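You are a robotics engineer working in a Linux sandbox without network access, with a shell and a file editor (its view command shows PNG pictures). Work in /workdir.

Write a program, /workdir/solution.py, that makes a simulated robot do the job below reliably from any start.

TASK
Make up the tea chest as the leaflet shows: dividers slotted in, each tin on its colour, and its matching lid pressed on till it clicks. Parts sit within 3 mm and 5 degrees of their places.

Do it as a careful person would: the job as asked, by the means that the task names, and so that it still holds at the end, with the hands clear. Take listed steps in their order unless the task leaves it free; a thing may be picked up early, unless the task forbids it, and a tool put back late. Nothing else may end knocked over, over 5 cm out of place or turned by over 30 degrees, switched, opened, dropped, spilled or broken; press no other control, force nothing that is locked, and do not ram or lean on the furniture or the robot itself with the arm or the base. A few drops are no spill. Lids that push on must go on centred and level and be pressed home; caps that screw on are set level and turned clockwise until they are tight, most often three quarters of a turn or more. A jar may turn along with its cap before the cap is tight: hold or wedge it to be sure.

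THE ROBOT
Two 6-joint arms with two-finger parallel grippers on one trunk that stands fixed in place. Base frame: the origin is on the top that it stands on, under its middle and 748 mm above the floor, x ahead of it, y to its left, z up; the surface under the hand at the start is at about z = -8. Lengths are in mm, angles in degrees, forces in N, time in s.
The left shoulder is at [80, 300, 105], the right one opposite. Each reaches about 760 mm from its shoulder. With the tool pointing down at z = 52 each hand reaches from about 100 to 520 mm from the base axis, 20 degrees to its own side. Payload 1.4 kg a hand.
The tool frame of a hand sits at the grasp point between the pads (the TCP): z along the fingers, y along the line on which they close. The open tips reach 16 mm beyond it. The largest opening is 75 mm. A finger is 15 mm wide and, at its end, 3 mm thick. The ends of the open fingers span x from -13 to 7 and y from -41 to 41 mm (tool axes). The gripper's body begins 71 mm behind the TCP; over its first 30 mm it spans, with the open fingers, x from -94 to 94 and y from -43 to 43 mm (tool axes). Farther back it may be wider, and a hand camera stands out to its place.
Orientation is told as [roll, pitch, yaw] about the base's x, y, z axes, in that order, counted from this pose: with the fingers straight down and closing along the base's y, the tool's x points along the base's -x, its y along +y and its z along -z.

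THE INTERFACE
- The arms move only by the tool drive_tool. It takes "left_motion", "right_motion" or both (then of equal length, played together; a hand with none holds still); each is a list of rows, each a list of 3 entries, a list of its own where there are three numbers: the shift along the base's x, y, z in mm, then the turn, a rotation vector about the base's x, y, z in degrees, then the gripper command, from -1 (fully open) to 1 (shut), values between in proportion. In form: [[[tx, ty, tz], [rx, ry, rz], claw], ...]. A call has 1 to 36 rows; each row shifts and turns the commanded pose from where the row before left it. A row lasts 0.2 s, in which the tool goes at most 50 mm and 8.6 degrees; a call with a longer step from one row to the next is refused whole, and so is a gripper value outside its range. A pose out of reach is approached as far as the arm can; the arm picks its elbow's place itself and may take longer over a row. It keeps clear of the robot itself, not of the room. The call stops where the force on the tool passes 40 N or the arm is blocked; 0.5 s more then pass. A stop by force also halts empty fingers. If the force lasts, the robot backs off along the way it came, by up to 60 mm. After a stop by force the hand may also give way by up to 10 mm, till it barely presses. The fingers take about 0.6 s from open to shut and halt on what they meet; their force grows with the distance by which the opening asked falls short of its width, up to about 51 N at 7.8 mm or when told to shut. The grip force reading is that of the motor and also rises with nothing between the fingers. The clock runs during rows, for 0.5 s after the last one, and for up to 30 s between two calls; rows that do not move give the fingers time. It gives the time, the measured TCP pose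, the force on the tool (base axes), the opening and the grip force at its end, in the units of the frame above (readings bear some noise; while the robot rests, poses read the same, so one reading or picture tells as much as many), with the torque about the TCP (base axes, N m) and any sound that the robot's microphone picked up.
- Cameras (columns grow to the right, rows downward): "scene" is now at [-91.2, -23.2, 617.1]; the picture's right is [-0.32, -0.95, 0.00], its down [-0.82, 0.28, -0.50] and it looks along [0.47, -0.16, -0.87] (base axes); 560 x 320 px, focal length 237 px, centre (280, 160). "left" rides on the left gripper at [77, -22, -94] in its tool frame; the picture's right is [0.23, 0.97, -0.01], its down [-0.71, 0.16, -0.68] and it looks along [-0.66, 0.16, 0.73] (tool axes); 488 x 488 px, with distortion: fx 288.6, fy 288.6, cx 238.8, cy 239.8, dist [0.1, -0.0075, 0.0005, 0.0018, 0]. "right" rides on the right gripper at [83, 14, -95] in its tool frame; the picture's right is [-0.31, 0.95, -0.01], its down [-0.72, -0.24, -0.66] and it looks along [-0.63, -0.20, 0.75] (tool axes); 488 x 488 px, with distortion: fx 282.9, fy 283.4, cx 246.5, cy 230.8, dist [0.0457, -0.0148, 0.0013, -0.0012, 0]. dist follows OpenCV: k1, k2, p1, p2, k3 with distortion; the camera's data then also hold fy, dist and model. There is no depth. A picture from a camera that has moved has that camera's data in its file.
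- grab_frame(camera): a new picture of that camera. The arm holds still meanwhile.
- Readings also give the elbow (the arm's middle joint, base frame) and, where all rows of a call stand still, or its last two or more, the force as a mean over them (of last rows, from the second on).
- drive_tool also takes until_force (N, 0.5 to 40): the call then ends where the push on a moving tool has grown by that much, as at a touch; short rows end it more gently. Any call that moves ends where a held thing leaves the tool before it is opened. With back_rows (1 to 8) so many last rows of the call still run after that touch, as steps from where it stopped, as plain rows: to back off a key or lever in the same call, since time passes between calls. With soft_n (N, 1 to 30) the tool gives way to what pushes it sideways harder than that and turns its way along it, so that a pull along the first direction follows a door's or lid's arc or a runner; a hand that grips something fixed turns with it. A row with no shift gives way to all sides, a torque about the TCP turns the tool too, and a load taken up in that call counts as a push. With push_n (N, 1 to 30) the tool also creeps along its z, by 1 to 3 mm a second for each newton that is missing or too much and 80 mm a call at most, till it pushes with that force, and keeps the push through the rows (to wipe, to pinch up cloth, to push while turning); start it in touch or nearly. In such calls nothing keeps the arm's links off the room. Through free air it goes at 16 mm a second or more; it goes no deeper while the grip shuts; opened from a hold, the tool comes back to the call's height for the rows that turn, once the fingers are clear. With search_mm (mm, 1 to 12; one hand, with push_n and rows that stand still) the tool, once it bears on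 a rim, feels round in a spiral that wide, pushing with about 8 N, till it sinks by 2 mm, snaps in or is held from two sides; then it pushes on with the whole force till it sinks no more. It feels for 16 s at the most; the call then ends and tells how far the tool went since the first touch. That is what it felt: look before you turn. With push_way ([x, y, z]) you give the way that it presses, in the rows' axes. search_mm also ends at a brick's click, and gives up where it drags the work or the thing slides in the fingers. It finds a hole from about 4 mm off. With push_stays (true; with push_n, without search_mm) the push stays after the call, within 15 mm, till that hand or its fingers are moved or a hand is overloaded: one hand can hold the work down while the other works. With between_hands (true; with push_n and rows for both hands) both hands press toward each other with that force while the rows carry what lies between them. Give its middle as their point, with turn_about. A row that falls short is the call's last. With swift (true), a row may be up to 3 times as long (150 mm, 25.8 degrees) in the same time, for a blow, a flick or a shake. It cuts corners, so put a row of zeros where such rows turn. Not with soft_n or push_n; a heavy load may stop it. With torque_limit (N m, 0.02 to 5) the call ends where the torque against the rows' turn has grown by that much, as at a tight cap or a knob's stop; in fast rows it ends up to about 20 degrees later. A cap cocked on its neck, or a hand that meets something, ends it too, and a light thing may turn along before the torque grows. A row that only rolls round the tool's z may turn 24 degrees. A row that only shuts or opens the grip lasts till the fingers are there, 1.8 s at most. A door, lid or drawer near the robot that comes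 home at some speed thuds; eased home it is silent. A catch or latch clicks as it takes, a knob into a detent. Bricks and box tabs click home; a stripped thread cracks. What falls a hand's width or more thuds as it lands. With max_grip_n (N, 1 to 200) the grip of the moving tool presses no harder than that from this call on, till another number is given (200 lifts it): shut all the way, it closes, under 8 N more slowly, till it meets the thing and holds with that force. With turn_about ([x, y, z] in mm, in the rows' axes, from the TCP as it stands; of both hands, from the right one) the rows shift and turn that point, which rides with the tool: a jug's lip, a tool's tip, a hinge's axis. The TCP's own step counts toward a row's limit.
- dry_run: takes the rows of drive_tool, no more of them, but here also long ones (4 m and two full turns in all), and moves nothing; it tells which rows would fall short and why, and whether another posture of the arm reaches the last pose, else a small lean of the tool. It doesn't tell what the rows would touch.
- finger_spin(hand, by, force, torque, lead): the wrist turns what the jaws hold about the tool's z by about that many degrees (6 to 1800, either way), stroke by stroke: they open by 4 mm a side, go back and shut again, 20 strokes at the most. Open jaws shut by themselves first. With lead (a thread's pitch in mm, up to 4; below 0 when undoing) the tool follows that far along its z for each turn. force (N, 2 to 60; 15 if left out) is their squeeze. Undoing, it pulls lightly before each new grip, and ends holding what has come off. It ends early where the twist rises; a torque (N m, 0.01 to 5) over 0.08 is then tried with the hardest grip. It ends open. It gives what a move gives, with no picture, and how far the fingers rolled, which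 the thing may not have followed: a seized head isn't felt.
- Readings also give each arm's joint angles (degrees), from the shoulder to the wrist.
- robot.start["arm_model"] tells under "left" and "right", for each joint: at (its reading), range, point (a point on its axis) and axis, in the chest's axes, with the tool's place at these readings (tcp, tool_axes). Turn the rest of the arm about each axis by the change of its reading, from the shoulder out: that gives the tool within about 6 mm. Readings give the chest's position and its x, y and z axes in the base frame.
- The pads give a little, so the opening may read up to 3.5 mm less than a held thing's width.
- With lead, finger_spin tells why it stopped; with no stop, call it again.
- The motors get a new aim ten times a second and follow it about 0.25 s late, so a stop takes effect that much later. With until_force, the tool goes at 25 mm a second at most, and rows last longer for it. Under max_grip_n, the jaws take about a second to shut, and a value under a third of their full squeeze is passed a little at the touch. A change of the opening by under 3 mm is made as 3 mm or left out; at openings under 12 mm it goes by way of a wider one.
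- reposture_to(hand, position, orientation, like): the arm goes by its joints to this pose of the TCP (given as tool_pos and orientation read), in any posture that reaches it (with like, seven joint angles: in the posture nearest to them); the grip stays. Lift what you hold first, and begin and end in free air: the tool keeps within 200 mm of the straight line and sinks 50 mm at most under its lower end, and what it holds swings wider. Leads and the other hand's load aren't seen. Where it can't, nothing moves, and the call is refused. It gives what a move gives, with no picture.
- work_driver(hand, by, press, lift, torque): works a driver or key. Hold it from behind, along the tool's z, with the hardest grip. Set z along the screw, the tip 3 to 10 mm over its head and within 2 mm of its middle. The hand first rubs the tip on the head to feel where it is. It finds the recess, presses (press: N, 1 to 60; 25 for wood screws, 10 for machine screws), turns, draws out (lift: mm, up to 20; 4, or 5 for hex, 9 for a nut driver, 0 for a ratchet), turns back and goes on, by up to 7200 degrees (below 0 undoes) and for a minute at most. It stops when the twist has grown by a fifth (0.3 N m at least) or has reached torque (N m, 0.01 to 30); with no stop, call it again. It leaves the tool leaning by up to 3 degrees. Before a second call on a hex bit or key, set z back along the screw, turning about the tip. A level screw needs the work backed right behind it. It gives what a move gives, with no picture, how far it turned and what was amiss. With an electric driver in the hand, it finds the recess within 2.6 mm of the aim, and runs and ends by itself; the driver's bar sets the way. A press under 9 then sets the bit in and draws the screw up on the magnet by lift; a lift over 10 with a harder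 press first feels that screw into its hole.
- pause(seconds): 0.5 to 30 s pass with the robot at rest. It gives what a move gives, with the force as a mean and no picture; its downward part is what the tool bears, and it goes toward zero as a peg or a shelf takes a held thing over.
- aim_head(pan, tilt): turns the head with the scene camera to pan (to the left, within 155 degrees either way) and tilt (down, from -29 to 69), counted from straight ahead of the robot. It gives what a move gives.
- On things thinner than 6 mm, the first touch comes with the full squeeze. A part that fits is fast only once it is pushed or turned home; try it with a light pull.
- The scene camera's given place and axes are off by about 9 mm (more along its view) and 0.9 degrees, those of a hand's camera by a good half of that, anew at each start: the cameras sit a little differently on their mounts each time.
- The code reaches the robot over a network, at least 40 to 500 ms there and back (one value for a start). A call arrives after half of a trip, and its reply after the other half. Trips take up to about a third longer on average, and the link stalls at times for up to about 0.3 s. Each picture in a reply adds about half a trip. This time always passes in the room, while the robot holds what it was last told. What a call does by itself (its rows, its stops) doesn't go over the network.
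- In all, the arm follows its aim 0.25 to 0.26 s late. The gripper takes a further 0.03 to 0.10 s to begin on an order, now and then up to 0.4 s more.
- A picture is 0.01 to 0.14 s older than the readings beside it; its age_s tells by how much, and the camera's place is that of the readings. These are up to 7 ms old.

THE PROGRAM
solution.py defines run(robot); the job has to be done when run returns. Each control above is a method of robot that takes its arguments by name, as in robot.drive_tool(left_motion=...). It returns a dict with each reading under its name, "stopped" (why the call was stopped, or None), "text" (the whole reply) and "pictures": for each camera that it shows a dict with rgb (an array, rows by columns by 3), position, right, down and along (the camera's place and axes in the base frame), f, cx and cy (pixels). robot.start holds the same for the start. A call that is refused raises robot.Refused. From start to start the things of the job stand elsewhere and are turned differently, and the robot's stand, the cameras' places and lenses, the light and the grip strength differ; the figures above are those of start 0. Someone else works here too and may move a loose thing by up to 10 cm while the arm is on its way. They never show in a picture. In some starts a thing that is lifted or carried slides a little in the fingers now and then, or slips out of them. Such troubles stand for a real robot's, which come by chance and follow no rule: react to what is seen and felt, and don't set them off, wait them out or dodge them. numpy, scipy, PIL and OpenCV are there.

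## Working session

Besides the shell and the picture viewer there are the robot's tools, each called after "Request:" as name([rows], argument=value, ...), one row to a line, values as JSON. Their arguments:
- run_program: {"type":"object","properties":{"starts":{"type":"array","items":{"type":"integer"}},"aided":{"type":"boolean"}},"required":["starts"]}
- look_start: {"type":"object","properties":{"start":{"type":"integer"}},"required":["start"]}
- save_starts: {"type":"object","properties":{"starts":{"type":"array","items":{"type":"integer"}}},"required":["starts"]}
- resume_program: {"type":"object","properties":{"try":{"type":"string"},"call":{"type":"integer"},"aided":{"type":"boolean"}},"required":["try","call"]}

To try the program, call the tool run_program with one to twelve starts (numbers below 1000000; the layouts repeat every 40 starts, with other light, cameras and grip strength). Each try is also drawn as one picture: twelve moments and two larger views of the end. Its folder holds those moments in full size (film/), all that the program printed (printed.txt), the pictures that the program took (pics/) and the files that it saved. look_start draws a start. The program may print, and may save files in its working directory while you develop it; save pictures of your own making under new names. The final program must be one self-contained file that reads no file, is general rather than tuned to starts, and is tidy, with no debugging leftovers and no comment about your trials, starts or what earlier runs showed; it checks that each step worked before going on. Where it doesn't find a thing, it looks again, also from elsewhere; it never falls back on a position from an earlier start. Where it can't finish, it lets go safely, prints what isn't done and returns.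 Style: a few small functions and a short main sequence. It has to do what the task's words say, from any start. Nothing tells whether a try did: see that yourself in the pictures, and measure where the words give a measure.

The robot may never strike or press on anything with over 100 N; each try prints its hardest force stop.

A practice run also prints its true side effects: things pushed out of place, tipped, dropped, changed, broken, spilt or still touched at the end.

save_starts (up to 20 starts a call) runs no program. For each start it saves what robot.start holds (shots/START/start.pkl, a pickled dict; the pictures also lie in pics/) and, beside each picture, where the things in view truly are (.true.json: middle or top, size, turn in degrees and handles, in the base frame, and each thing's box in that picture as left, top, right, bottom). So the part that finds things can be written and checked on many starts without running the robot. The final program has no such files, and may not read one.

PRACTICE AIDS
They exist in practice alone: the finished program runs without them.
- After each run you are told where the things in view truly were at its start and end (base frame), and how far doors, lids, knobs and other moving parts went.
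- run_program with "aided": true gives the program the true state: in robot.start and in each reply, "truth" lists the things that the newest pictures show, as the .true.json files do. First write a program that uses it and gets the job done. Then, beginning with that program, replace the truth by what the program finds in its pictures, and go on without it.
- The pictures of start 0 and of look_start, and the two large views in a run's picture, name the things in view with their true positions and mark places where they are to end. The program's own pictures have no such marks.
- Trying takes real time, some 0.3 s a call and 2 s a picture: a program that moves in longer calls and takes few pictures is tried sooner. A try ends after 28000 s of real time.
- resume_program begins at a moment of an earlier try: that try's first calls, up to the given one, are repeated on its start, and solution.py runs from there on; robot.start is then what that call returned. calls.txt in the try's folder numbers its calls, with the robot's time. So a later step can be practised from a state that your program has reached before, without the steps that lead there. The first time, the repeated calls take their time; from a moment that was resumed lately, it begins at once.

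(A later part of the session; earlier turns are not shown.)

```bash
cd /workdir/src; cat s5_arm.py s6_room.py
```

```text
from s4_find import *  #DEV


# ---------------------------------------------------------------- driving an arm

FRICTION = np.array([0.6, 1.55, 1.1, 1.0, 1.0, 0.9]) * DEGREE
STIFFNESS = np.array([80, 80, 80, 10, 10, 10]) * 1000.0


class Arm:
    """One arm. Its joints are given as they truly stand; bias and base tell how its readings differ from that.

    Friction holds a joint till its aim leads it by some angle. The leads that steady moves need and the kicks that
    short pulses need, one for each way, are learnt as the arm moves."""

    def __init__(self, robot, hand):
        self.robot, self.hand = robot, hand
        self.bias, self.base = np.zeros(6), np.eye(4)
        self.mount = undo(read_pose(robot.start, hand)) @ View(robot.start["pictures"][hand]).pose
        self.grey = np.full(3, 0.5)
        self.leads, self.kicks = np.array([-FRICTION, FRICTION]), np.array([FRICTION, FRICTION]) * 1.4
        self.claw, self.held, self.clicked = -1.0, None, False
        self.read(robot.start)
        self.aim = self.motors

    def read(self, reply):
        self.reply, self.opening, self.motors = reply, reply[self.hand + "_opening"], read_joints(reply, self.hand)
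        self.clicked |= "click" in reply["text"]

    @property
    def q(self):
        return self.motors + self.bias

    @property
    def tool(self):
        return self.tool_at(self.q)

    @property
    def slack(self):
        """The aim at which no joint pulls against its friction."""
        return self.motors + self.leads.mean(0)

    def tool_at(self, q):
        return self.base @ forward(self.hand, q)[0]

    def joints_for(self, tool):
        return inverse(self.hand, undo(self.base) @ tool)

    def wake(self):
        """Makes the commanded pose known, since rows only tell its changes."""
        reply = self.robot.pause(seconds=0.5)
        self.aim = read_joints(reply, self.hand)
        position, orientation, joints = (reply[self.hand + name] for name in ("_tool_pos", "_orientation", "_joint angles"))
        try:
            self.read(self.robot.reposture_to(hand=self.hand, position=position, orientation=orientation, like=joints))
        except self.robot.Refused:
            self.read(reply)

    def send(self, aims):
        """Commands the motors to the aims, one row each unless the step is too long for that."""
        aims = np.clip(aims, JOINT_LOW + DEGREE, JOINT_HIGH - DEGREE)
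        poses, rows = forward(self.hand, np.vstack([self.aim, aims]))[0], []
        for step in map(offset, poses, poses[1:]):
            count = int(max(length(step[:3]) / 48, length(step[3:]) / (8.3 * DEGREE))) + 1
            rows += [[(step[:3] / count).tolist(), (step[3:] / count / DEGREE).tolist(), self.claw]] * count
        self.aim = aims[-1]
        for first in range(0, len(rows), 36):
            self.read(self.robot.drive_tool(**{self.hand + "_motion": rows[first:first + 36]}))
            if self.reply["stopped"] or "out of reach" in self.reply["text"]:
                reason = self.reply["stopped"] or "a pose was out of reach"
                self.wake()
                raise Setback(reason)

    def follow(self, path, learn=0.7):
        """Moves along the joint path, each joint led against its friction, and leaves the joints slack at its end."""
        path = np.clip(np.vstack([self.q, path]) - self.bias, JOINT_LOW + 2.5 * DEGREE, JOINT_HIGH - 2.5 * DEGREE)
        ways = np.sign(np.diff(path, axis=0)) * (np.ptp(path, axis=0) > 0.12 * DEGREE)
        aims = path[1:] + self.leads.mean(0) + ways * np.ptp(self.leads, axis=0) / 2
        self.send([*aims, aims[-1], aims[-1], path[-1] + self.leads.mean(0)])
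        missed = np.clip(path[-1] - self.motors, -0.5 * DEGREE, 0.5 * DEGREE)
        self.leads = np.clip(self.leads + learn * missed * [ways[-1] < 0, ways[-1] > 0],
                             [-2 * FRICTION, -0.2 * FRICTION], [0.2 * FRICTION, 2 * FRICTION])

    def glide(self, waypoints, step=22.0, learn=0.5):
        """Moves through the joint waypoints with a soft start and end; step is the mean length of a row."""
        knots = np.vstack([self.q, waypoints])
        marks = np.r_[0, np.cumsum(length(np.diff(knots, axis=0) * [400, 300, 200, 160, 200, 130]) + 1e-6)]
        shares = np.linspace(0, np.pi, int(marks[-1] / step + np.sqrt(marks[-1]) / 4) + 2)[1:]
        path = [np.interp((1 - np.cos(shares)) / 2 * marks[-1], marks, joint) for joint in knots.T]
        self.follow(np.transpose(path), learn)

    def slide(self, tool, learn=0.6):
        """Moves the tool slowly along a straight line."""
        start, twist = self.tool, offset(self.tool, tool)
        self.glide([self.joints_for(nudged(start, share * twist)) for share in (0.25, 0.5, 0.75, 1.0)], 9.0, learn)

    def sink(self, depth):
        """Lowers the tool by the shoulder alone, so that friction keeps the other joints exactly where they are."""
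        self.glide(self.q - np.eye(6)[1] * depth / jacobian(self.hand, self.q, self.tool[:3, 3])[2, 1], 3.0, 0.0)

    def pulse(self, turns):
        """Turns joints by fractions of a degree: a short kick moves them less than a steady lead would."""
        before, slack, ways = self.motors, self.slack, np.array([turns < 0, turns > 0])
        self.send([slack + np.sign(turns) * (self.kicks * ways).sum(0) + turns * [2, 1.2, 1.2, 1.7, 1.9, 1.9], slack + turns])
        short = (turns - self.motors + before) * np.sign(turns)
        self.kicks = np.clip(self.kicks + 0.9 * short * ways, 0.5 * FRICTION, 2.6 * FRICTION)

    def settle(self, tool, across=0.8, height=2.0, yaw=1.0, point=np.zeros(3)):
        """Brings a point of the tool to its place in the given pose, to within so many mm and degrees."""
        joints, ways = [1, 3, 4, 5], [0, 1, 2, 5]
        for attempt in range(14):
            here = self.tool @ frame(point)
            twist = offset(here, tool @ frame(point))
            if attempt < 3 and (length(twist[:3]) > 4.5 or length(twist[3:5]) > 1.2 * DEGREE):
                self.slide(tool)
                continue
            turns = np.linalg.solve(jacobian(self.hand, self.q, here[:3, 3])[np.ix_(ways, joints)], twist[ways])
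            turns *= np.abs(turns) > [height / 400, across / 260, across / 190, yaw * DEGREE]
            if not turns.any():
                return
            self.pulse(np.clip(turns, -DEGREE, DEGREE) @ np.eye(6)[joints])

    def press(self, force, point):
        """Bears straight down on what lies under this point of the tool, then eases off."""
        lever = jacobian(self.hand, self.q, move(self.tool, point))
        load = -force * lever[2] / STIFFNESS
        sinking = np.linalg.solve(lever, [0, 0, -5, 0, 0, 0])
        load += sinking + np.clip(sinking * 10, -FRICTION, FRICTION)
        self.send(self.slack + np.outer(np.r_[np.linspace(0, 1, int(force / 4) + 3)[1:], 1, 1], load))
        self.send(np.linspace(self.aim, self.slack, 4)[1:])

    def set_jaws(self, opening):
        self.claw = float(np.clip(1 - 2 * opening / 76, -1, 1))
        self.send([self.aim] * 2)

    def look(self, past_fingers=True):
        view = View(self.robot.grab_frame(camera=self.hand)["pictures"][self.hand])
        view.pose, view.grey = self.tool @ self.mount, self.grey
        if past_fingers:
            view.mask_own_hand(self.tool, self.opening)
        return view

    def would_show(self, cameras, points, reach, steepness, margin=4):
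        """For each camera pose, which of the points would show beside the fingers, near and from steeply enough above."""
        view = View(self.robot.start["pictures"][self.hand])
        view.pose = np.eye(4)
        view.mask_own_hand(undo(self.mount), self.opening)
        view.usable = cv2.erode(view.usable, np.ones((2 * margin + 1,) * 2), borderValue=0)
        ways = points - cameras[:, None, :3, 3]
        return view.shows(ways @ cameras[:, :3, :3]) & (length(ways) < reach) & (unit(ways)[..., 2] < -steepness)

    def measure_mount(self, view):
        """Where the camera sits on the hand, by the open fingers in its picture, and how well they matched."""
        doubt = doubt_of(7, 0.3, self.tool[:3, 3] - view.eye)
        found, share = fit(view, lambda pose: carried(pose, finger_edges(self.opening)), self.tool, doubt, 8)
        return undo(found) @ view.pose, share


def joint_margin(q):
    return np.minimum(q - JOINT_LOW, JOINT_HIGH - q).min(-1)


def ball_gap(tools, balls, solids, far):
    """The least gap between the solids and balls that ride on the tool, for each of its poses."""
    centres = balls[:, :3] @ np.swapaxes(tools[..., :3, :3], -1, -2) + tools[..., None, :3, 3]
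    return np.minimum((distance(centres, solids, far + balls[:, 3].max()) - balls[:, 3]).min(-1), far)


def body_gap(arm, q, opening, solids, far=30.0):
    """The least gap that the arm, short of its fingers, keeps from the solids and its camera from its upper arm."""
    (centres, radii), tools = link_balls(arm.hand, q), arm.tool_at(q)
    links = (distance(centres[..., 4:, :], solids, far + radii.max()) - radii[4:]).min(-1)
    own = (length(centres[..., :7, :] - (tools @ arm.mount)[..., None, :3, 3]) - radii[:7]).min(-1) - 20
    return np.minimum(np.minimum(links, own), ball_gap(tools, hand_balls(opening, arm.mount[:3, 3]), solids, far))


def keep_out_gap(arm, q, opening):
    """The gap between the hand and the room round the arm's foot that the robot will not enter."""
    x, y, _ = arm_base(arm.hand)
    solids = [block((x - 52, y - 122, -30), (x + 52, y + 122, 48)), drum(70, -30, 150, x, y)]
    balls = np.vstack([finger_balls(opening), hand_balls(opening, arm.mount[:3, 3]) - [0, 0, 0, 5]])
    return ball_gap(forward(arm.hand, q - arm.bias)[0], balls, solids, 30.0)


def arm_gap(arm, q, solids, far=30.0):
    """The least gap between the solids and the whole arm with what it holds."""
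    balls = finger_balls(arm.opening)
    if arm.held:
        balls = np.vstack([balls, np.pad(arm.held.cloud()[::2], ((0, 0), (0, 1)))])
    return np.minimum(ball_gap(arm.tool_at(q), balls, solids, far), body_gap(arm, q, arm.opening, solids, far))
from s5_arm import *  #DEV


# ---------------------------------------------------------------- the workplace

class Seat:
    """A place in the chest, and the part that fills it once it is in."""

    def __init__(self, kind, position, yaw=0.0, colour=None, below=None):
        self.kind, self.position, self.yaw, self.colour, self.below = kind, position, yaw, colour, below
        self.name = f"{COLOURS[colour]} {kind}" if kind in ROUND else f"{kind} divider"
        self.thing = None

    def goal(self, chest):
        return Thing(self.kind, frame(chest.at(self.position), chest.pose[:3, :3] @ rz(self.yaw)))


def leaflet_steps(colours):
    """The seats in the leaflet's order: dividers, then tins, then lids, the back row before the front row."""
    dividers = [Seat("long", (0, 0, 0), np.pi / 2)] + [Seat("short", (0, y, 0)) for y in (-PITCH, 0, PITCH)]
    tins = [Seat("tin", (*cell, 0), colour=colour) for cell, colour in zip(CELLS, colours)]
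    return dividers + tins + [Seat("lid", (*tin.position[:2], LID_SEAT), colour=tin.colour, below=tin) for tin in tins]


class Bench:
    """The two arms and what is known of the things before them."""

    def __init__(self, robot):
        self.arms = [Arm(robot, hand) for hand in SIDE]
        self.busy, self.loose, self.seats = None, [], []
        Thing.scale = 1.0
        view = View(robot.start["pictures"]["scene"])
        self.chest = find_chest(view)
        ray = self.chest.pose[:3, 3] - view.eye
        Thing.scale = (10.0 - view.eye[2]) / ray[2]
        self.chest.pose = frame(view.eye + Thing.scale * ray, rz(rotvec(self.chest.pose[:3, :3])[2]))

    def parts(self, but=None):
        return [thing for thing in self.loose + [seat.thing for seat in self.seats] if thing and thing is not but]

    def obstacles(self, but=None):
        board = np.array([[BOARD_X - BOARD_HALF[0], -BOARD_HALF[1], -99], [BOARD_X + BOARD_HALF[0], BOARD_HALF[1], BOARD]])
        racks = [block((x - 10, y - 9, BOARD), (x + 10, y + 9, BOARD + 13)) for x, y in RACK_FEET]
        ground = self.chest.solids([block((-900, -900, -99), (900, 900, TABLE)), block(*board)])
        return ground, self.chest.solids(racks) + fixtures(self.chest) + solids_of([self.chest] + self.parts(but))

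    def skyline(self):
        """Solids that hold everything that may stand on the table."""
        return fixtures(self.chest) + self.chest.solids([block((-900, -900, -99), (900, 900, 62))])

    def travel(self, arm, goal):
        """Takes the arm to the goal joints through free air."""
        def hoisted(q, rise, pull):
            tool = arm.tool_at(q)
            inward = unit((arm_base(arm.hand) - tool[:3, 3]) * [1, 1, 0])
            lifted = frame(max(self.chest.pose[2, 3] + rise - tool[2, 3], 0) * UP + pull * inward) @ tool
            return np.clip(arm.joints_for(lifted), JOINT_LOW + 5 * DEGREE, JOINT_HIGH - 5 * DEGREE)
        routes, gaps = [], []
        for pull, rise in itertools.product((0, 50, -60, 110), (105, 140, 170, 200)):
            routes.append([hoisted(q, rise, pull) for q in (arm.q, goal)])
            gaps.append(arm_gap(arm, np.linspace(*routes[-1], 16), self.skyline()).min())
            if gaps[-1] > 18:
                break
        arm.glide(routes[int(np.argmax(gaps))] + [goal], 20.0 if arm.held else 30.0)

    def park(self, arm):
        swing = rz(SIDE[arm.hand] * 60 * DEGREE)
        self.travel(arm, arm.joints_for(frame(arm_base(arm.hand) + swing @ [210, 0, 45], swing @ DOWN)))

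    def use(self, arm):
        """Gives this arm the room over the table."""
        if arm is not self.busy:
            other = self.arms[1 - self.arms.index(arm)]
            if other is not self.busy:
                other.wake()
            self.park(other)
            arm.wake()
            self.busy = arm

    def outlooks(self, arm):
        """Joints with which the hand is safely over the table, and the poses that its camera then has."""
        low, high = np.array([[-110, -35, 20, 130, -45, -105], [110, 60, 140, 195, 45, 105]]) * DEGREE
        q = RANDOM.uniform(low, high, (40000, 6))
        q[:, 3] -= q[:, 1] + q[:, 2]
        x, y, z = self.chest.local(arm.tool_at(q)[:, :3, 3]).T
        q = q[(joint_margin(q) > 7 * DEGREE) & (np.abs(x + 100) < 280) & (np.abs(y) < 520) & (z > 110) & (z < 210)]
        q = q[arm_gap(arm, q, self.skyline(), 45.0) > 35]
        return q, arm.tool_at(q) @ arm.mount

    def sight_chest(self, view, shift=2.0, degrees=0.35, screens=(), rounds=3):
        doubt = doubt_of(shift, degrees, self.chest.pose[:3, 3] - view.eye)
        return self.chest.fitted(view, doubt, solids_of(self.parts()) + list(screens), rounds)


# ---------------------------------------------------------------- calibrating

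def chest_outlooks(bench, arm, count=7):
    """Postures, as unlike each other as may be, in which the hand's camera sees the chest."""
    q, cameras = bench.outlooks(arm)
    shown = arm.would_show(cameras, bench.chest.at(lattice([-55, 0, 55], np.linspace(-115, 115, 7), [10])), 400, 0.5).mean(1)
    q = q[shown >= min(0.85, np.sort(shown)[-25])]
    chosen = [q[length(q - q.mean(0)).argmax()]]
    while len(chosen) < count:
        chosen.append(q[length((q[:, None] - chosen) * [2, 1.5, 1, 1, 1, 0.7]).min(1).argmax()])
    return sorted(chosen, key=lambda joints: joints[5])


def adjust(bench, sightings):
    """The least-squares fit of the chest's pose, the kit's scale and the arms' errors to sightings of the chest."""
    per_arm = np.r_[np.array([0.5, 0.5, 0.7, 2.5, 1.5, 2, 0.5, 0.5, 0.5]) * DEGREE, 1.5, 1.5, 1.5, 0.3 * DEGREE, 0.3 * DEGREE]
    spread = np.r_[30, 30, 30, 3 * DEGREE, 0.04, per_arm, per_arm]
    chest, scale, mounts = bench.chest.pose, Thing.scale, [arm.mount for arm in bench.arms]

    def misfit(state):
        values = state * spread
        bench.chest.pose, Thing.scale = nudged(chest, np.r_[values[:3], 0, 0, values[3]]), scale + values[4]
        for arm, mount, own in zip(bench.arms, mounts, values[5:].reshape(2, -1)):
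            arm.bias, arm.mount = own[:6], frame(axes=turn(own[6:9])) @ mount
            arm.base = nudged(frame(arm_base(arm.hand)), np.r_[own[9:], 0]) @ frame(-arm_base(arm.hand))
        errors = [offset(bench.chest.pose, arm.tool_at(motors + arm.bias) @ arm.mount @ frame(place * Thing.scale, axes))
                  for arm, motors, place, axes in sightings]
        return np.r_[state, np.ravel(errors / np.repeat([0.7, 0.2 * DEGREE], 3))]
    return misfit(least_squares(misfit, np.zeros(len(spread)), loss="soft_l1", f_scale=2.0, max_nfev=25).x)


def calibrate(bench):
    """Looks at the chest in several postures of each arm; works out the arms' errors, the kit's size and its colours."""
    shots = []
    for arm in bench.arms:
        bench.use(arm)
        mounts = []
        for q in chest_outlooks(bench, arm):
            bench.travel(arm, q)
            view = arm.look(past_fingers=False)
            mounts.append(arm.measure_mount(view))
            shots.append((arm, arm.motors, view))
        best = max(share for _, share in mounts)
        arm.mount = nudged(arm.mount, np.median([offset(arm.mount, mount) for mount, share in mounts if share > best - 0.1], 0))
    for shift, degrees in ((9, 2), (3, 0.7)):
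        sightings, seen = [], []
        for arm, motors, view in shots:
            view.pose = arm.tool_at(motors + arm.bias) @ arm.mount
            view.mask_own_hand(arm.tool_at(motors + arm.bias), arm.opening)
            chest = bench.sight_chest(view, shift, degrees, rounds=8)
            if chest.score > 0.68:
                pose = undo(view.pose) @ chest.pose
                sightings.append((arm, motors, pose[:3, 3] / Thing.scale, pose[:3, :3]))
                seen.append((arm, view, chest))
        if min(sum(arm is which for which, _, _ in seen) for arm in bench.arms) < 2:
            raise Setback("the chest was not found")
        adjust(bench, sightings)
    for arm in bench.arms:
        arm.grey = np.median([board_grey(view, chest) for which, view, chest in seen if which is arm], 0)
    bench.seats = leaflet_steps(dot_colours(seen))


def dot_colours(seen):
    """The colour that is marked on the floor of each cell."""
    misfits = np.zeros((len(DOTS), len(COLOURS)))
    for (arm, view, chest), (cell, dot) in itertools.product(seen, enumerate(DOTS)):
        view.grey, points = arm.grey, chest.at(ring(dot, 7.0, 12)[:, :3])
        if (view.shows(points) & ~hidden(view.eye, points + UP, chest.solids())).all():
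            misfits[cell] += colour_misfits(view, points)
    return linear_sum_assignment(misfits)[1]


# ---------------------------------------------------------------- taking stock

def stock(bench):
    """The loose part for each empty seat, as far as it has been found."""
    seats = [seat for seat in bench.seats if not seat.thing]
    misfits = np.full((len(seats), len(bench.loose) + len(seats)), 2.5)
    for (row, seat), (column, thing) in itertools.product(enumerate(seats), enumerate(bench.loose)):
        wrong = thing.misfits[seat.colour] if seat.kind in ROUND else length(thing.middle - bench.chest.at(seat.position)) ** 2 / 4e5
        misfits[row, column] = wrong + 1 - thing.score if thing.kind == seat.kind else 9.0
    return {seats[row]: bench.loose[column] for row, column in zip(*linear_sum_assignment(misfits)) if column < len(bench.loose)}


def rank(thing):
    """Which of two readings of the same pixels wins: a part that explains more of them has a start."""
    return thing.score + {"long": 0.25, "short": 0.1, "tin": 0.2, "lid": 0.0}[thing.kind] - 0.12 * (lean(thing.pose) > 1)


def refit(bench, view, thing, shift=3.0):
    """The loose thing where this picture shows it."""
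    screens = solids_of([bench.chest] + [other for other in bench.parts() if length(other.middle - thing.middle) > 30])
    may_lean = abs(board_margin(bench.chest.local(thing.middle))) < 30 or abs(np.sin(2 * lean(thing.pose))) > 0.1
    if thing.kind == "tin" and lean(thing.pose) > 1:
        thing = right_way_round(view, thing)
    found = resting_fit(view, thing, shift, screens, may_lean)
    read_colour(view, found, screens)
    return found


def scan(bench, view):
    """Brings the list of loose parts up to date with a picture."""
    chest = bench.chest
    view.mask_solids(fixtures(chest) + chest.solids([block((-62, -119, BOARD), (62, 119, RIM))])
                     + solids_of(seat.thing for seat in bench.seats if seat.thing))
    ground = on_ground(chest, lattice(np.arange(-440, 290, 4), np.arange(-610, 611, 4)))
    ground = ground[(length(ground - view.eye) < 480) & (unit(ground - view.eye)[:, 2] < -0.42)]
    finder, kinds = Finder(view), {seat.kind for seat in bench.seats if not seat.thing}
    guesses = [guess for kind in sorted(kinds) for guess in finder.guesses(kind, ground, 14 if kind in ROUND else 5)]
    due = [old for old in bench.loose if well_seen(view, old) and length(ground - old.middle).min() < 32
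           and hidden(view.eye, old.cloud(), solids_of(bench.parts(old))).mean() < 0.1]
    found = [refit(bench, view, guess) for guess in due + guesses if view.shows(guess.cloud()).mean() > 0.55]
    for thing in found:
        thing.sure = well_seen(view, thing)
        thing.score = (thing.score + finder.outline_scores(thing.kind, thing.middle[None], thing.pose[:3, :3])[0]) / 2
    return found, finder


def take_stock(bench, around, reach, looks):
    """Looks over the table, first within reach of a point, till a part is known for every empty seat."""
    ground = on_ground(bench.chest, lattice(np.arange(-410, 270, 30), np.arange(-570, 571, 30))) + 15 * UP
    ground = ground[distance(ground, fixtures(bench.chest) + bench.chest.solids([block((-62, -119, -9), (300, 119, 50))])) > 10]
    interest, outlooks, glimpses = 1 / (1 + length((bench.chest.local(ground) - bench.chest.local(around))[:, :2] / reach) ** 6), {}, []
    for _ in range(looks):
        if len(stock(bench)) == sum(not seat.thing for seat in bench.seats):
            return
        choices = []
        for arm in bench.arms:
            if arm not in outlooks:
                arm.set_jaws(12.0)
                q, cameras = bench.outlooks(arm)
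                outlooks[arm] = q, cameras, arm.would_show(cameras, ground, 420, 0.6, 25)
            q, cameras, shown = outlooks[arm]
            gain = shown @ interest * (1.0 if arm is bench.busy else 0.5)
            for glimpse in glimpses[:2]:
                gain *= 1 + arm.would_show(cameras, glimpse.cloud()[::6], 400, 0.55, 10).all(1)
            choices.append((gain.max(), arm, q[gain.argmax()], shown[gain.argmax()]))
        _, arm, q, shown = max(choices, key=lambda choice: choice[0])
        bench.use(arm)
        bench.travel(arm, q)
        glimpses = scan(bench, arm)
        interest[shown] *= 0.15
```

```bash
cd /workdir/src; cat s7_plan.py s8_job.py
```

```text
from s6_room import *  #DEV


# ---------------------------------------------------------------- choosing grips

PAD = np.array([-1.0, 0.0, 9.0])
TIP_HEIGHT = {"long": 21.0, "short": 21.0, "tin": 40.0, "lid": 1.2}
TILTS = np.array([-55, -45, -35, -25, -15, -7, 0, 6, 12, 17, 22, 27, 32, 38, 45, 52, 58]) * DEGREE
GRIP_PLACES = {"long": (0, 28.5, -28.5), "short": (-22, 32), "tin": (0,), "lid": (0,)}
REGRIP_COST, NO_WAY = 2.5, 1e3


def grips(kind):
    """Tool poses in the part's frame, tilted more or less about the line on which the fingers close."""
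    depths = 7 * np.cos(TILTS) + np.maximum(7.3 * np.sin(TILTS), -3.9 * np.sin(TILTS))
    return np.array([frame(Thing.scale * np.array([place, 0, TIP_HEIGHT[kind]]) + depth * UP, ry(-tilt) @ DOWN) @ frame(-PAD)
                     for place in GRIP_PLACES[kind] for tilt, depth in zip(TILTS, depths)])


def spins(kind, count=24):
    """The turns about its own z that leave a part as it is."""
    count = count if kind in ROUND else 2
    return frame(axes=rz(np.arange(count) * 2 * np.pi / count))


def backed_off(tools, way):
    """The tool drawn back, halfway between straight up and along its fingers."""
    return frame(way * unit(UP - tools[..., :3, 2])) @ tools


def pose_costs(arm, tools, width, obstacles):
    """How awkward it is to take up or set down a thing this wide with the tool in each of the poses."""
    ground, solids = obstacles
    q = arm.joints_for(np.array([tools, raised(tools, 22), raised(tools, 60), backed_off(tools, 50)]))
    margin = joint_margin(q - arm.bias).min(0) / DEGREE
    slant = np.arccos(np.clip(-tools[..., 2, 2], -1, 1)) / DEGREE
    costs, possible = np.full(margin.shape, NO_WAY), (margin > 3) & (slant < 64)
    if possible.any():
        q, fingers = q[:, possible], finger_balls(width + 9)
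        beside = ball_gap(arm.tool_at(q), fingers, solids, 8.0).min(0)
        below = ball_gap(tools[possible], fingers, ground, 8.0)
        body = body_gap(arm, q, width + 9, ground + solids).min(0)
        body = np.minimum(body, 8 + keep_out_gap(arm, q, width + 9).min(0))
        costs[possible] = ((slant[possible] / 24) ** 2 + (6 / margin[possible]) ** 2 + (15 * DEGREE / q[0, :, 2]) ** 2
                           + ((8 - beside) / 7) ** 4 + (np.maximum(22 - body, 0) / 13) ** 3 + 0.1 * q[0, :, 5] ** 2
                           + NO_WAY * ((beside < -3) | (below < -3.5) | (body < 1)))
    return costs


def grip_costs(bench, thing, obstacles):
    """For each arm and each grip, the cost at the best spin of the thing."""
    tools = thing.pose @ spins(thing.kind) @ grips(thing.kind)[:, None]
    return np.array([pose_costs(arm, tools, thing.width, obstacles).min(1) for arm in bench.arms])


def best_spin(arm, thing, grip, obstacles):
    """The tool's pose in the thing's frame for this grip, spun the handiest way."""
    options = spins(thing.kind, 72) @ grip
    costs = pose_costs(arm, thing.pose @ options, thing.width, obstacles)
    if costs.min() >= NO_WAY:
        raise Setback("there is no room for the hand")
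    return options[costs.argmin()]


def free_spots(bench, kind, solids, count=8):
    """Level places with room for a part: first those that both arms reach well, then those handy for either."""
    local = lattice(np.arange(-330, 100, 12), np.arange(-520, 521, 12))
    room = DIVIDER_HALF.get(kind, 30.0)
    spots = on_ground(bench.chest, local[np.abs(board_margin(local)) > 34])
    gaps = distance(spots + 8 * UP, solids)
    spots, gaps = spots[gaps > min(room + 8, 42)], gaps[gaps > min(room + 8, 42)]
    reaches = np.array([length((spots - arm_base(hand))[:, :2]) for hand in SIDE])
    chosen = []
    for awkward in itertools.islice(itertools.cycle([reaches.max(0), np.abs(reaches[0] - 300), reaches.max(0), np.abs(reaches[1] - 300)]), count):
        taken = sum(1e3 * (length(spots - spot) < 60) for spot in chosen)
        chosen.append(spots[np.argmin(awkward - 2 * np.minimum(gaps, 70) + taken)])
    return chosen


def stopovers(bench, thing, solids):
    """Batches of poses in which the thing could be set down for a new grip: standing, then on its side."""
    spots = free_spots(bench, thing.kind, solids)
    yaws = bench.chest.pose[:3, :3] @ rz(np.arange(8) * np.pi / 4)
    standing = [thing.posed(frame(spot, yaw)) for spot in spots for yaw in yaws[:1 if thing.kind in ROUND else 4]]
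    yield [stop for stop in standing if distance(stop.cloud(), solids).min() > 8]
    if thing.kind in ROUND:
        yield [thing.posed(frame(spot + thing.width / 2 * UP, yaw @ rx(np.pi / 2)) @ frame(-thing.height / 2 * UP))
               for spot in spots[:4] for yaw in yaws]


def plan(bench, thing, seat):
    """The first leg of the cheapest way to the seat: the arm, the grip, and the stopover if one is needed."""
    obstacles = bench.obstacles(thing)
    places = [seat.goal(bench.chest), thing]
    costs = [grip_costs(bench, place, obstacles) for place in places]
    costs[0] *= 1.5
    for batch in itertools.chain([[]], stopovers(bench, thing, obstacles[1])):
        places += batch
        costs += [grip_costs(bench, place, obstacles) for place in batch]
        legs = np.array(costs)[:, None] + np.array(costs) + REGRIP_COST
        onward = np.r_[0.0, np.full(len(places) - 1, np.inf)]
        for _ in range(3):
            onward = np.minimum(onward, (legs.min((2, 3)) + onward).min(1))
        if onward[1] < min(costs[0].min() + costs[1].min() + REGRIP_COST * (2 + 2 * bool(batch)), NO_WAY):
            break
    if onward[1] >= NO_WAY:
        raise Setback("no grip leads to the seat")
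    onward[1] = np.inf
    stop, arm, grip = np.unravel_index(np.argmin(legs[1] + onward[:, None, None]), legs[1].shape)
    return bench.arms[arm], grips(thing.kind)[grip], places[stop] if stop else None
from s7_plan import *  #DEV


# ---------------------------------------------------------------- handling the parts

ENTRY = {"long": RIM, "short": RIM, "tin": DIVIDER_HEIGHT, "lid": TIN_HEIGHT - LID_SEAT}


def look_again(bench, arm, thing):
    """Brings the thing and its neighbours up to date from close by."""
    view = arm.look()
    for other in bench.loose:
        if other is thing or (length(other.middle - thing.middle) < 100 and view.shows(other.cloud()).mean() > 0.7):
            found = refit(bench, view, other, 2.5)
            if found.score > 0.5:
                other.pose, other.misfits = found.pose, (found.misfits + other.misfits) / 2
            elif other is thing:
                bench.loose.remove(thing)
                raise Setback("it is no longer where it was")


def pick_up(bench, arm, thing, grip):
    bench.use(arm)
    grip = best_spin(arm, thing, grip, bench.obstacles(thing))
    arm.set_jaws(FULL_OPENING)
    bench.travel(arm, arm.joints_for(backed_off(thing.pose @ grip, 75)))
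    look_again(bench, arm, thing)
    arm.slide(backed_off(thing.pose @ grip, 32))
    look_again(bench, arm, thing)
    tool = thing.pose @ grip
    arm.set_jaws(thing.width + 11)
    arm.settle(backed_off(tool, 22), 1.5, 4.0, 2.0)
    arm.slide(tool, 0.3)
    arm.settle(tool, 1.2, 1.5, 1.5)
    arm.set_jaws(0.0)
    bench.loose.remove(thing)
    if abs(arm.opening + 1.5 - thing.width) > 3:
        raise Setback("the fingers did not get it")
    arm.held = thing.posed(undo(arm.tool) @ thing.pose)
    arm.held.pose = frame(arm.held.pose[:3, 3] * [1, 0, 1], grip[:3, :3].T)
    arm.slide(raised(arm.tool, 50))
    check_hold(arm, arm.look())


def check_hold(arm, view, screens=()):
    """Measures how the held thing sits between the fingers."""
    tool = arm.tool
    for play in (1.0, 4.0):
        thing = arm.held.posed(tool @ arm.held.pose)
        doubt = doubt_of(np.array([1.2 * play, 0.5, 1.2 * play]), np.array([0.5, 2.5 * play, 0.5]),
                         thing.pose[:3, 3] - move(tool, PAD), tool[:3, :3])
        found = thing.fitted(view, doubt, screens)
        if found.score > 0.5 and arm.opening > thing.width - 4.5:
            arm.held = found.posed(undo(tool) @ found.pose)
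            return found
    raise Setback("it does not sit well in the fingers")


def let_go(arm):
    """Opens the fingers a little and draws them back; gives the thing where it was left."""
    thing = arm.held.posed(arm.tool @ arm.held.pose)
    arm.set_jaws(thing.width + 8)
    arm.held = None
    arm.slide(backed_off(arm.tool, 45))
    return thing


def set_down(bench, arm, place):
    tool = place.pose @ best_spin(arm, place, undo(arm.held.pose), bench.obstacles())
    bench.travel(arm, arm.joints_for(raised(tool, 45)))
    arm.settle(raised(tool, 4), 3.0, 3.0, 3.0)
    arm.slide(raised(tool, -3), 0.0)
    bench.loose.append(let_go(arm))


def sight_seat(bench, arm, seat, view, screens=()):
    """Where the part is to end, by the chest in this picture and, for a lid, by its tin."""
    chest = bench.sight_chest(view, screens=screens)
    if chest.score < 0.45:
        raise Setback("the chest does not show")
    goal = seat.goal(chest)
    if seat.below:
        tin = seat.below.thing.posed(chest.pose @ undo(bench.chest.pose) @ seat.below.thing.pose)
        screens = list(screens) + chest.solids() + solids_of(bench.parts(seat.below.thing))
        tin = tin.fitted(view, doubt_of(np.array([1.5, 1.5, 0.3]), 0.2), screens)
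        if tin.score > 0.45:
            goal.pose[:3, 3] = tin.at(LID_SEAT * UP)
    return goal


def line_up(bench, arm, seat, spin, height, shift=np.zeros(3)):
    """Holds the part exactly over its seat at this height; gives the tool's pose for the seated part."""
    for _ in range(4):
        view = arm.look()
        held = check_hold(arm, view, solids_of([bench.chest] + bench.parts(seat.below and seat.below.thing)))
        goal = sight_seat(bench, arm, seat, view, held.solids()).pose @ frame(shift) @ spin
        tool = goal @ undo(arm.held.pose)
        before = arm.motors
        arm.settle(raised(tool, height), 0.45, 1.8, 2.0 if seat.kind in ROUND else 0.3, arm.held.pose[:3, 3])
        if np.abs(arm.motors - before).max() < 0.3 * DEGREE:
            break
    return tool


def height_over(arm, tool):
    return (arm.tool @ arm.held.pose - tool @ arm.held.pose)[2, 3]


def slot_divider(bench, arm, seat, spin):
    entry = RIM * Thing.scale
    for along in (0.0, 1.0, -1.0, 2.0, -2.0):
        tool = line_up(bench, arm, seat, spin, entry + 4, np.array([along, 0, 0]))
        arm.sink(height_over(arm, tool) - entry + 7)
        if height_over(arm, tool) < entry - 3.5:
            break
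        arm.slide(raised(tool, entry + 6), 0.0)
    else:
        raise Setback("it does not go into its slots")
    arm.slide(tool, 0.0)
    for force in (3, 8, 15):
        if height_over(arm, tool) > 0.8:
            arm.press(force, PAD)


def stand_tin(bench, arm, seat, spin):
    tool = line_up(bench, arm, seat, spin, DIVIDER_HEIGHT * Thing.scale + 8)
    arm.slide(raised(tool, 4))
    tool = line_up(bench, arm, seat, spin, 3.0)
    arm.sink(height_over(arm, tool) + 2.5)


def press_lid(bench, arm, seat, spin):
    entry = (TIN_HEIGHT - LID_SEAT) * Thing.scale
    tool = line_up(bench, arm, seat, spin, entry + 3.5)
    arm.clicked = False
    arm.sink(height_over(arm, tool) - entry + 5)
    for force in (8, 16, 24, 30):
        if not arm.clicked:
            arm.press(force, arm.held.middle)


def put_in(bench, arm, seat):
    goal, grip = seat.goal(bench.chest), undo(arm.held.pose)
    spin = best_spin(arm, goal, grip, bench.obstacles()) @ arm.held.pose
    bench.travel(arm, arm.joints_for(raised(goal.pose @ spin @ grip, ENTRY[seat.kind] + 28)))
    arm.slide(raised(goal.pose @ spin @ grip, ENTRY[seat.kind] + 15))
    {"tin": stand_tin, "lid": press_lid}.get(seat.kind, slot_divider)(bench, arm, seat, spin)
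    seat.thing = let_go(arm)


def fill(bench, seat):
    around = bench.chest.middle
    for _ in range(8):
        try:
            if seat not in stock(bench):
                take_stock(bench, around, 130.0, 8)
            thing = stock(bench)[seat]
            around = thing.middle
            arm, grip, stopover = plan(bench, thing, seat)
            pick_up(bench, arm, thing, grip)
            if not stopover:
                return put_in(bench, arm, seat)
            set_down(bench, arm, stopover)
        except Setback as setback:
            print(seat.name, setback)
            arm = bench.busy
            if arm.held and arm.opening > 1.5:
                raise
            arm.held = None
            arm.set_jaws(arm.opening + 10)
            arm.slide(raised(arm.tool, 40))


def run(robot):
    bench = Bench(robot)
    calibrate(bench)
    take_stock(bench, bench.chest.at([-50, 0, 0]), np.array([260.0, 540.0]), 24)
    for seat in bench.seats:
        fill(bench, seat)
    bench.park(bench.busy)
```

```bash
cd /workdir/src; cat dbg.py dev.py show.py ed.py t_scan.py x3.py t_cal.py
```

```text
from s8_job import *  #DEV
import pickle,time,traceback
np.set_printoptions(precision=2,suppress=True,linewidth=220)
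LOG=[];NP=[0];CLK=[0]
_f=None
def say(*a):
    global _f
    if _f is None: _f=open('dbg.txt','w')
    print(f'[{CLK[0]:.0f}s p{NP[0]}]',*a,file=_f,flush=True)
class Spy:
    def __init__(s,r): s._r=r;s.start=r.start;s.Refused=r.Refused;s.n=0
    def __getattr__(s,k):
        def f(**kw):
            r=getattr(s._r,k)(**kw);s.n+=1
            if k=='grab_frame':
                NP[0]+=1
                if 'truth' in r: LOG.append(('truth',r['truth'],NP[0]))
            else:
                CLK[0]=r.get('clock',CLK[0])
                n=[x for x in r['text'].split('\n') if x and not x.startswith(('left_','right_','chest','head','clock','left joints','right joints','stops so'))]
                if n: say('call',s.n,k,n)
            return r
        return f
def wrap(cls,name):
    def deco(g):
        f=getattr(cls,name) if cls else globals()[name]
        h=lambda *a,**k:g(f,*a,**k)
        setattr(cls,name,h) if cls else globals().__setitem__(name,h)
        return g
    return deco
@wrap(Arm,'send')
def _send(f,s,aims,**k):
    m=s.motors
    try: return f(s,aims,**k)
    finally: LOG.append(('send',s.hand,m,np.array(aims),s.motors,s.opening,s.reply[s.hand+'_contact_force']))
BENCH=[None]
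def nm(t): return (COLOURS[t.misfits.argmin()]+' ' if t.kind in ROUND else '')+t.kind
def tw(o): return np.r_[o[:3],o[3:]/DEGREE].round(1)
def ds(t): return f'{nm(t)} {t.middle.round()} ln{lean(t.pose)/DEGREE:.0f} s{t.score:.2f}'+(f' m{t.misfits.min():.1f}' if t.misfits.min()>1 else '')
@wrap(Arm,'look')
def _look(f,s,**k):
    v=f(s,**k);v.n=NP[0];LOG.append(('look',NP[0],s.hand,dict(pose=v.pose,q=s.q,motors=s.motors,tool=s.tool,opening=s.opening,grey=s.grey,scale=Thing.scale,mount=s.mount,chest=BENCH[0].chest.pose,parts=[(t.kind,t.pose,t.score,t.misfits) for t in BENCH[0].parts()],nloose=len(BENCH[0].loose))));return v
@wrap(Thing,'fitted')
def _fitted(f,s,v,*a,**k):
    r=f(s,v,*a,**k);LOG.append(('fit',getattr(v,'n',0),s.kind,s.pose,r.pose,r.score))
    if VERB[0]: say('   fit',s.kind,f'{r.score:.2f}',tw(offset(s.pose,r.pose)))
    return r
VERB=[0]
@wrap(None,'adjust')
def _adj(f,s,si):
    r=f(s,si);say('calib scale',round(Thing.scale,4),s.chest.pose[:3,3],len(si),'rms',np.sqrt((r[-6*len(si):].reshape(-1,6)**2).mean(0))*[.7,.7,.7,.2,.2,.2],*[a.bias/DEGREE for a in s.arms])
@wrap(Bench,'__init__')
def _in(f,s,r):
    BENCH[0]=s;f(s,r)
    if 'truth' in r.start: r.aim_head(pan=150,tilt=-20);r.grab_frame(camera='scene')
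@wrap(None,'scan')
def _scan(f,b,arm,*a):
    v=VERB[0];VERB[0]=0;r=f(b,arm,*a);VERB[0]=v;say('scan',arm.hand,len(b.loose),len(stock(b)));LOG.append(('scan',NP[0],[(t.kind,t.pose,t.score,t.misfits) for t in b.loose]));return r
@wrap(None,'take_stock')
def _ts(f,b,*a):
    f(b,*a);say('STOCK',[ds(t) for t in b.loose],'MISSING',[s.name for s in b.seats if not s.thing and s not in stock(b)]);VERB[0]=1
@wrap(None,'plan')
def _plan(f,b,t,seat,*a):
    t0=time.process_time();r=f(b,t,seat,*a);g=r[1];say('PLAN',seat.name,ds(t),r[0].hand,'tilt',round(np.arctan2(g[0,2],-g[2,2])/DEGREE),'x',round(move(g,PAD)[0]),'via',r[2] and ds(r[2]),f'{time.process_time()-t0:.1f}s');return r
@wrap(Arm,'settle')
def _settle(f,s,tool,*a):
    n=s.robot.n;f(s,tool,*a);p=frame(a[3]) if len(a)>3 else np.eye(4);say('  settle',s.robot.n-n,tw(offset(s.tool@p,tool@p)))
def moved(name):
    @wrap(Arm,name)
    def _m(f,s,*a):
        T=s.tool;f(s,*a);say('  '+name,np.round(a[0],1),tw(offset(T,s.tool)),'open',s.opening,*(['F',LOG[-2][-1]] if name=='press' else []))
for n_ in('sink','press','set_jaws'): moved(n_)
@wrap(None,'height_over')
def _ho(f,arm,tool):
    r=f(arm,tool);say('  over',tw(offset(tool@arm.held.pose,arm.tool@arm.held.pose)));return r
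@wrap(None,'put_in')
def _pi(f,b,arm,seat):
    f(b,arm,seat)
    if seat.thing: say('DONE',seat.name,b.chest.local(seat.thing.pose[:3,3])-seat.position,'calls',arm.robot.n)
@wrap(Setback,'__init__')
def _sb(f,s,*a): f(s,*a);say('SETBACK',*a)
_run=run
def run(robot):
    t=time.time();c=time.process_time();r=Spy(robot)
    try: _run(r)
    except Exception as e: print([f'{x.name}:{x.lineno}' for x in traceback.extract_tb(e.__traceback__) if x.name[0] not in '_<'],repr(e))
    finally:
        pickle.dump(LOG,open('log.pkl','wb'));print(f'calls {r.n} pics {NP[0]} real {time.time()-t:.0f} cpu {time.process_time()-c:.0f} clock {CLK[0]}')
from s3_parts import *
from plot import *
import pickle,glob
np.set_printoptions(precision=2,suppress=True,linewidth=200)
def draw(view,edgesets,sc=1.5,flip=True,text='',box=None,size=None):
    im=(255*view.rgb[...,::-1]**0.75).astype(np.uint8)
    b=cv2.morphologyEx(np.uint8(view.usable>0.5),cv2.MORPH_GRADIENT,np.ones((2,2)))>0; im[b]=(im[b]*.5+[127,0,0])
    o=np.zeros(2)
    if box is not None:
        c,h=box; h=int(h); o=np.round(np.array(c)-h).astype(int); sc=size/(2*h)
        im=cv2.warpAffine(im,np.float32([[1,0,-o[0]],[0,1,-o[1]]]),(2*h,2*h)); im=cv2.resize(im,(size,size),interpolation=cv2.INTER_CUBIC)
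    else: im=cv2.resize(im,None,fx=sc,fy=sc,interpolation=cv2.INTER_CUBIC)
    for k,e in enumerate(edgesets):
        if len(e)==0: continue
        for p in ((view.project(e[:,:3])-o+.5)*sc-.5).clip(-99,9999): cv2.circle(im,(int(p[0]*8),int(p[1]*8)),5,[(0,255,0),(0,0,255),(255,255,0),(255,0,255)][k%4],-1,cv2.LINE_AA,3)
    if flip: im=np.ascontiguousarray(im[::-1,::-1])
    for i,t in enumerate(text.split('\n')): cv2.putText(im,t,(4,14+15*i),0,.45,(0,255,255),1,cv2.LINE_AA)
    return im

import json
def truth(s):
    T={}
    for f in glob.glob(f'/workdir/shots/{s}/pics/*.true.json'):
        for t in json.load(open(f))['things']: T[(t['name'],tuple(t['centre']))]=t
    return list(T.values())

from PIL import Image
def load_view(run,n):
    d=f'/workdir/runs/{run}';L=LOGS.setdefault(run,None) or pickle.load(open(d+'/log.pkl','rb'));LOGS[run]=L
    _,_,h,i=[l for l in L if l[0]=='look' and l[1]==n][0]
    f=sorted(glob.glob(d+'/pics/*_*.png'));f=[x for x in f if not x.split('/')[-1].startswith('000')][n-1]
    p=json.load(open(f[:-4]+'.json'));p['rgb']=np.array(Image.open(f).convert('RGB'));v=View(p);v.pose=i['pose'];v.grey=i['grey'];v.info=i;v.hand=h
    Thing.scale=i['scale'];v.mask_own_hand(i['tool'],i['opening']);return v
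LOGS={}
def log(run):
    if not LOGS.get(run): LOGS[run]=pickle.load(open(f'/workdir/runs/{run}/log.pkl','rb'))
    return LOGS[run]
KIND={'long divider':'long','short divider':'short'}
def kind_of(t): return KIND.get(t['name']) or ('lid' if t['name'].endswith('tin lid') else 'tin' if t['name'].endswith('tea tin') else None)
def truth_at(run,n):
    return [t for l in log(run) if l[0]=='truth' and l[2]==n for t in l[1] if kind_of(t)]
# show.py run cols size n[:zoomkind] ...   draws the logged fits of picture n
from dev import *
import sys
run=[d.split('/')[-1] for d in glob.glob('/workdir/runs/'+sys.argv[1].replace('_','_start').zfill(0))][0];cols=int(sys.argv[2]);S=int(sys.argv[3]);ims=[]
for a in sys.argv[4:]:
    n,_,z=a.partition(':');plain=n.endswith('p');n=int(n.rstrip('p'));v=load_view(run,n)
    F=[l for l in LOGS[run] if l[0]=='fit' and l[1]==n];T=[Thing(l[2],l[4],l[5]) for l in F]
    box=((243.5,243.5),244)
    if z=='h': box=(v.project(move(v.info['tool'],[0,0,20])),110)
    elif z and z[0].isdigit(): x,y,h=map(int,z.split(','));box=((487-x,487-y),h)
    elif z: t=[t for t in T if t.kind==z][-1];box=(v.project(t.middle),283*(45 if t.kind in ROUND else 80)/length(t.middle-v.eye))
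    ims.append(draw(v,[] if plain else [t.edges(v.eye) for t in T],box=box,size=S,text=f'{n} {v.hand} '+' '.join(f'{t.kind}{t.score:.2f}' for t in T[:5])))
grid(ims,cols)
def rep(f,*pairs):
    s=open(f).read()
    for a,b in zip(pairs[::2],pairs[1::2]):
        assert s.count(a)==1,(f,s.count(a),a)
        s=s.replace(a,b)
    open(f,'w').write(s)
def fn(f,name,new):
    """replace top-level def or method by name"""
    import re
    L=open(f).read().split('\n');I=[i for i,l in enumerate(L) if re.match(r'\s*def '+name+r'\(',l)];assert len(I)==1,(name,I);i=I[0]
    ind=len(L[i])-len(L[i].lstrip());j=i+1
    while j<len(L) and (not L[j].strip() or len(L[j])-len(L[j].lstrip())>ind): j+=1
    while not L[j-1].strip(): j-=1
    if not new.strip():
        while j<len(L)-1 and not L[j].strip(): j+=1
    open(f,'w').write('\n'.join(L[:i]+(new.strip('\n').split('\n') if new.strip() else [])+L[j:]))
from dev import *
from s8_job import *
import sys,time
from multiprocessing import Pool
def nm(t): return (COLOURS[t.misfits.argmin()]+' ' if t.kind in ROUND else '')+t.kind
def bench_of(run,n=15):
    v=load_view(run,n);b=Bench.__new__(Bench);b.chest=Thing('chest',v.info['chest']);b.loose=[];b.seats=leaflet_steps([0,4,2,7,5,6,3,1]);return b
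def truths(run,n):
    T={}
    for l in sorted([l for l in log(run) if l[0]=='truth'],key=lambda l:-abs(l[2]-n)):
        for t in l[1]:
            if t['name']=='short divider':
                for k in list(T):
                    if k[0]==t['name'] and length(np.subtract(k[1],t['centre']))<20: del T[k]
                T[(t['name'],tuple(t['centre']))]=t
            else: T[(t['name'],0)]=t
    return list(T.values())
def match(t,T,off):
    c=[x for x in T if kind_of(x)==t.kind and length(t.middle-off-x['centre'])<12]
    if c and abs(lean(t.pose)/DEGREE-c[0]['tilt'])<30: return c[0]
def one(run):
    b=bench_of(run);R=[];O={'left':[],'right':[]}
    for n in range(15,35):
        v=load_view(run,n);T=truths(run,n)
        found,f=scan(b,v)
        for t in found:
            R.append([run,n,t,(T,v.hand),t.kind in DIVIDER_HALF and runs_on(v,t),f.material(t.kind,t.middle[None],t.pose[:3,:3])[0],f.outline_scores(t.kind,t.middle[None],t.pose[:3,:3])[0]])
            O[v.hand]+=[t.middle-x['centre'] for x in T if kind_of(x)==t.kind and length(t.middle-x['centre'])<25 and t.score>.75]
    O={h:np.median(o,0) for h,o in O.items()}
    for r in R: r[3]=match(r[2],r[3][0],O[r[3][1]])
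    print(run,O,len([t for t in T if kind_of(t)]),flush=True);pickle.dump(O,open(f'../runs/{run}/off.pkl','wb'))
    return R
if __name__=='__main__':
    cv2.setNumThreads(1)
    with Pool(2) as p: R=sum(p.map(one,[d.split('/')[-1] for d in sorted(glob.glob('../runs/016*'))]),[])
    pickle.dump(R,open('/tmp/R.pkl','wb'))
def run(robot):
    b = Bench(robot)
    calibrate(b)
    ground = on_ground(b.chest, lattice(np.arange(-300, 200, 30), np.arange(-510, 511, 30))) + 15 * UP
    ground = ground[distance(ground, fixtures(b.chest) + b.chest.solids([block((-62, -119, -9), (300, 119, 50))])) > 10]
    interest=1 / (1 + length((b.chest.local(ground) - [-50,0,0])[:, :2] / [190,420]) ** 6)
    for arm in b.arms[::-1]:
        b.use(arm);arm.set_jaws(12.0);q,c=b.outlooks(arm);shown=arm.would_show(c, ground, 420, 0.6, 25)
        for k in range(10):
            i=(shown@(interest*(1+.5*np.sign(b.chest.local(ground)[:,1])*SIDE[arm.hand]))).argmax();b.travel(arm,q[i]);arm.look();interest[shown[i]]*=.3
    b.park(b.busy)
from dev import *
from s8_job import *
import s6_room,os,inspect
from t_scan import bench_of
R=pickle.load(open('/tmp/R.pkl','rb'));runs=sorted({r[0] for r in R})
class A(Arm):
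    def __init__(s,h): s.hand=h
src=inspect.getsource(adjust)
def go(pr,noise='[0.7, 0.2 * DEGREE]'):
  s=src.replace("np.r_[np.array([0.5, 0.5, 0.7, 2.5, 1.5, 2, 0.5, 0.5, 0.5]) * DEGREE, 1.5, 1.5, 1.5, 0.3 * DEGREE, 0.3 * DEGREE]",f"np.array({pr})*np.r_[[DEGREE]*9,1,1,1,DEGREE,DEGREE]").replace('[0.7, 0.2 * DEGREE]',noise);g=dict(vars(s6_room));exec(s,g);OUT=[];BI=[]
  for run in runs:
    L=log(run);LK={l[1]:l for l in L if l[0]=='look'};b=bench_of(run);b.arms=[A(h) for h in SIDE];AR={a.hand:a for a in b.arms}
    f=f'/tmp/si_{run}.pkl'
    if not os.path.exists(f):
        si=[];M={h:[l[3] for n,l in LK.items() if l[2]==h and n>14] for h in SIDE}
        for n in range(1,15):
            v=load_view(run,n);i=M[v.hand][0];Thing.scale=i['scale'];bias=i['q']-i['motors'];base=i['tool']@undo(forward(v.hand,i['q'])[0]);tool=base@forward(v.hand,v.info['motors']+bias)[0]
            v.pose=tool@i['mount'];v.mask_own_hand(tool,v.info['opening']);c=b.sight_chest(v,1.5,.3);p=undo(v.pose)@c.pose;si.append((v.hand,v.info['motors'],p[:3,3]/Thing.scale,p[:3,:3]))
        pickle.dump(si,open(f,'wb'))
    si=pickle.load(open(f,'rb'))
    for a in b.arms: x=[l[3]['mount'] for l in LK.values() if l[2]==a.hand];a.mount=frame(x[-1][:3,3],x[0][:3,:3])
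    r=g['adjust'](b,[(AR[h],*x) for h,*x in si]);E=[]
    for _,n,t,m,*_ in [r for r in R if r[0]==run and r[3] and r[2].sure and r[2].score>.75]:
        i=LK[n][3];a=AR[LK[n][2]];cam=a.tool_at(i['motors']+a.bias)@a.mount;ray=cam[:3,:3]@move(undo(i['pose']),t.middle);z=t.middle[2]-i['chest'][2,3]+b.chest.pose[2,3]
        E.append(cam[:3,3]+ray*(z-cam[2,3])/ray[2]-m['centre'])
    E=np.array(E);OUT.append(np.r_[np.median(E,0),np.sqrt(((E-np.median(E,0))[:,:2]**2).sum(1).mean())]);BI+=[np.r_[a.bias/DEGREE,move(a.base,arm_base(a.hand))-arm_base(a.hand),rotvec(a.base[:3,:3])[:2]/DEGREE] for a in b.arms]
  OUT=np.array(OUT);print(pr,noise,'\n  mean',OUT.mean(0),'std',OUT.std(0),'\n  bias',np.mean(BI,0),np.std(BI,0),flush=True)
go([0.5, 0.5, 0.7, 2.5, 1.5, 2, 0.5, 0.5, 0.5,1.5,1.5,1.5,.3,.3])
go([1.5, 1, 1.5, 3, 2, 2.5, 0.5, 0.5, 0.5,1.5,1.5,1.5,.3,.3])
go([.5, .5, .7, 3, 2, 2.5, 0.5, 0.5, 0.5,6,6,3,.3,.3])
go([.5, 2, 3, 3, 2, 2.5, 0.5, 0.5, 0.5,1.5,1.5,1.5,.3,.3])
go([.3, .3, .3, 3, 2, 2.5, 0.5, 0.5, 0.5,10,10,3,.3,.3])
```

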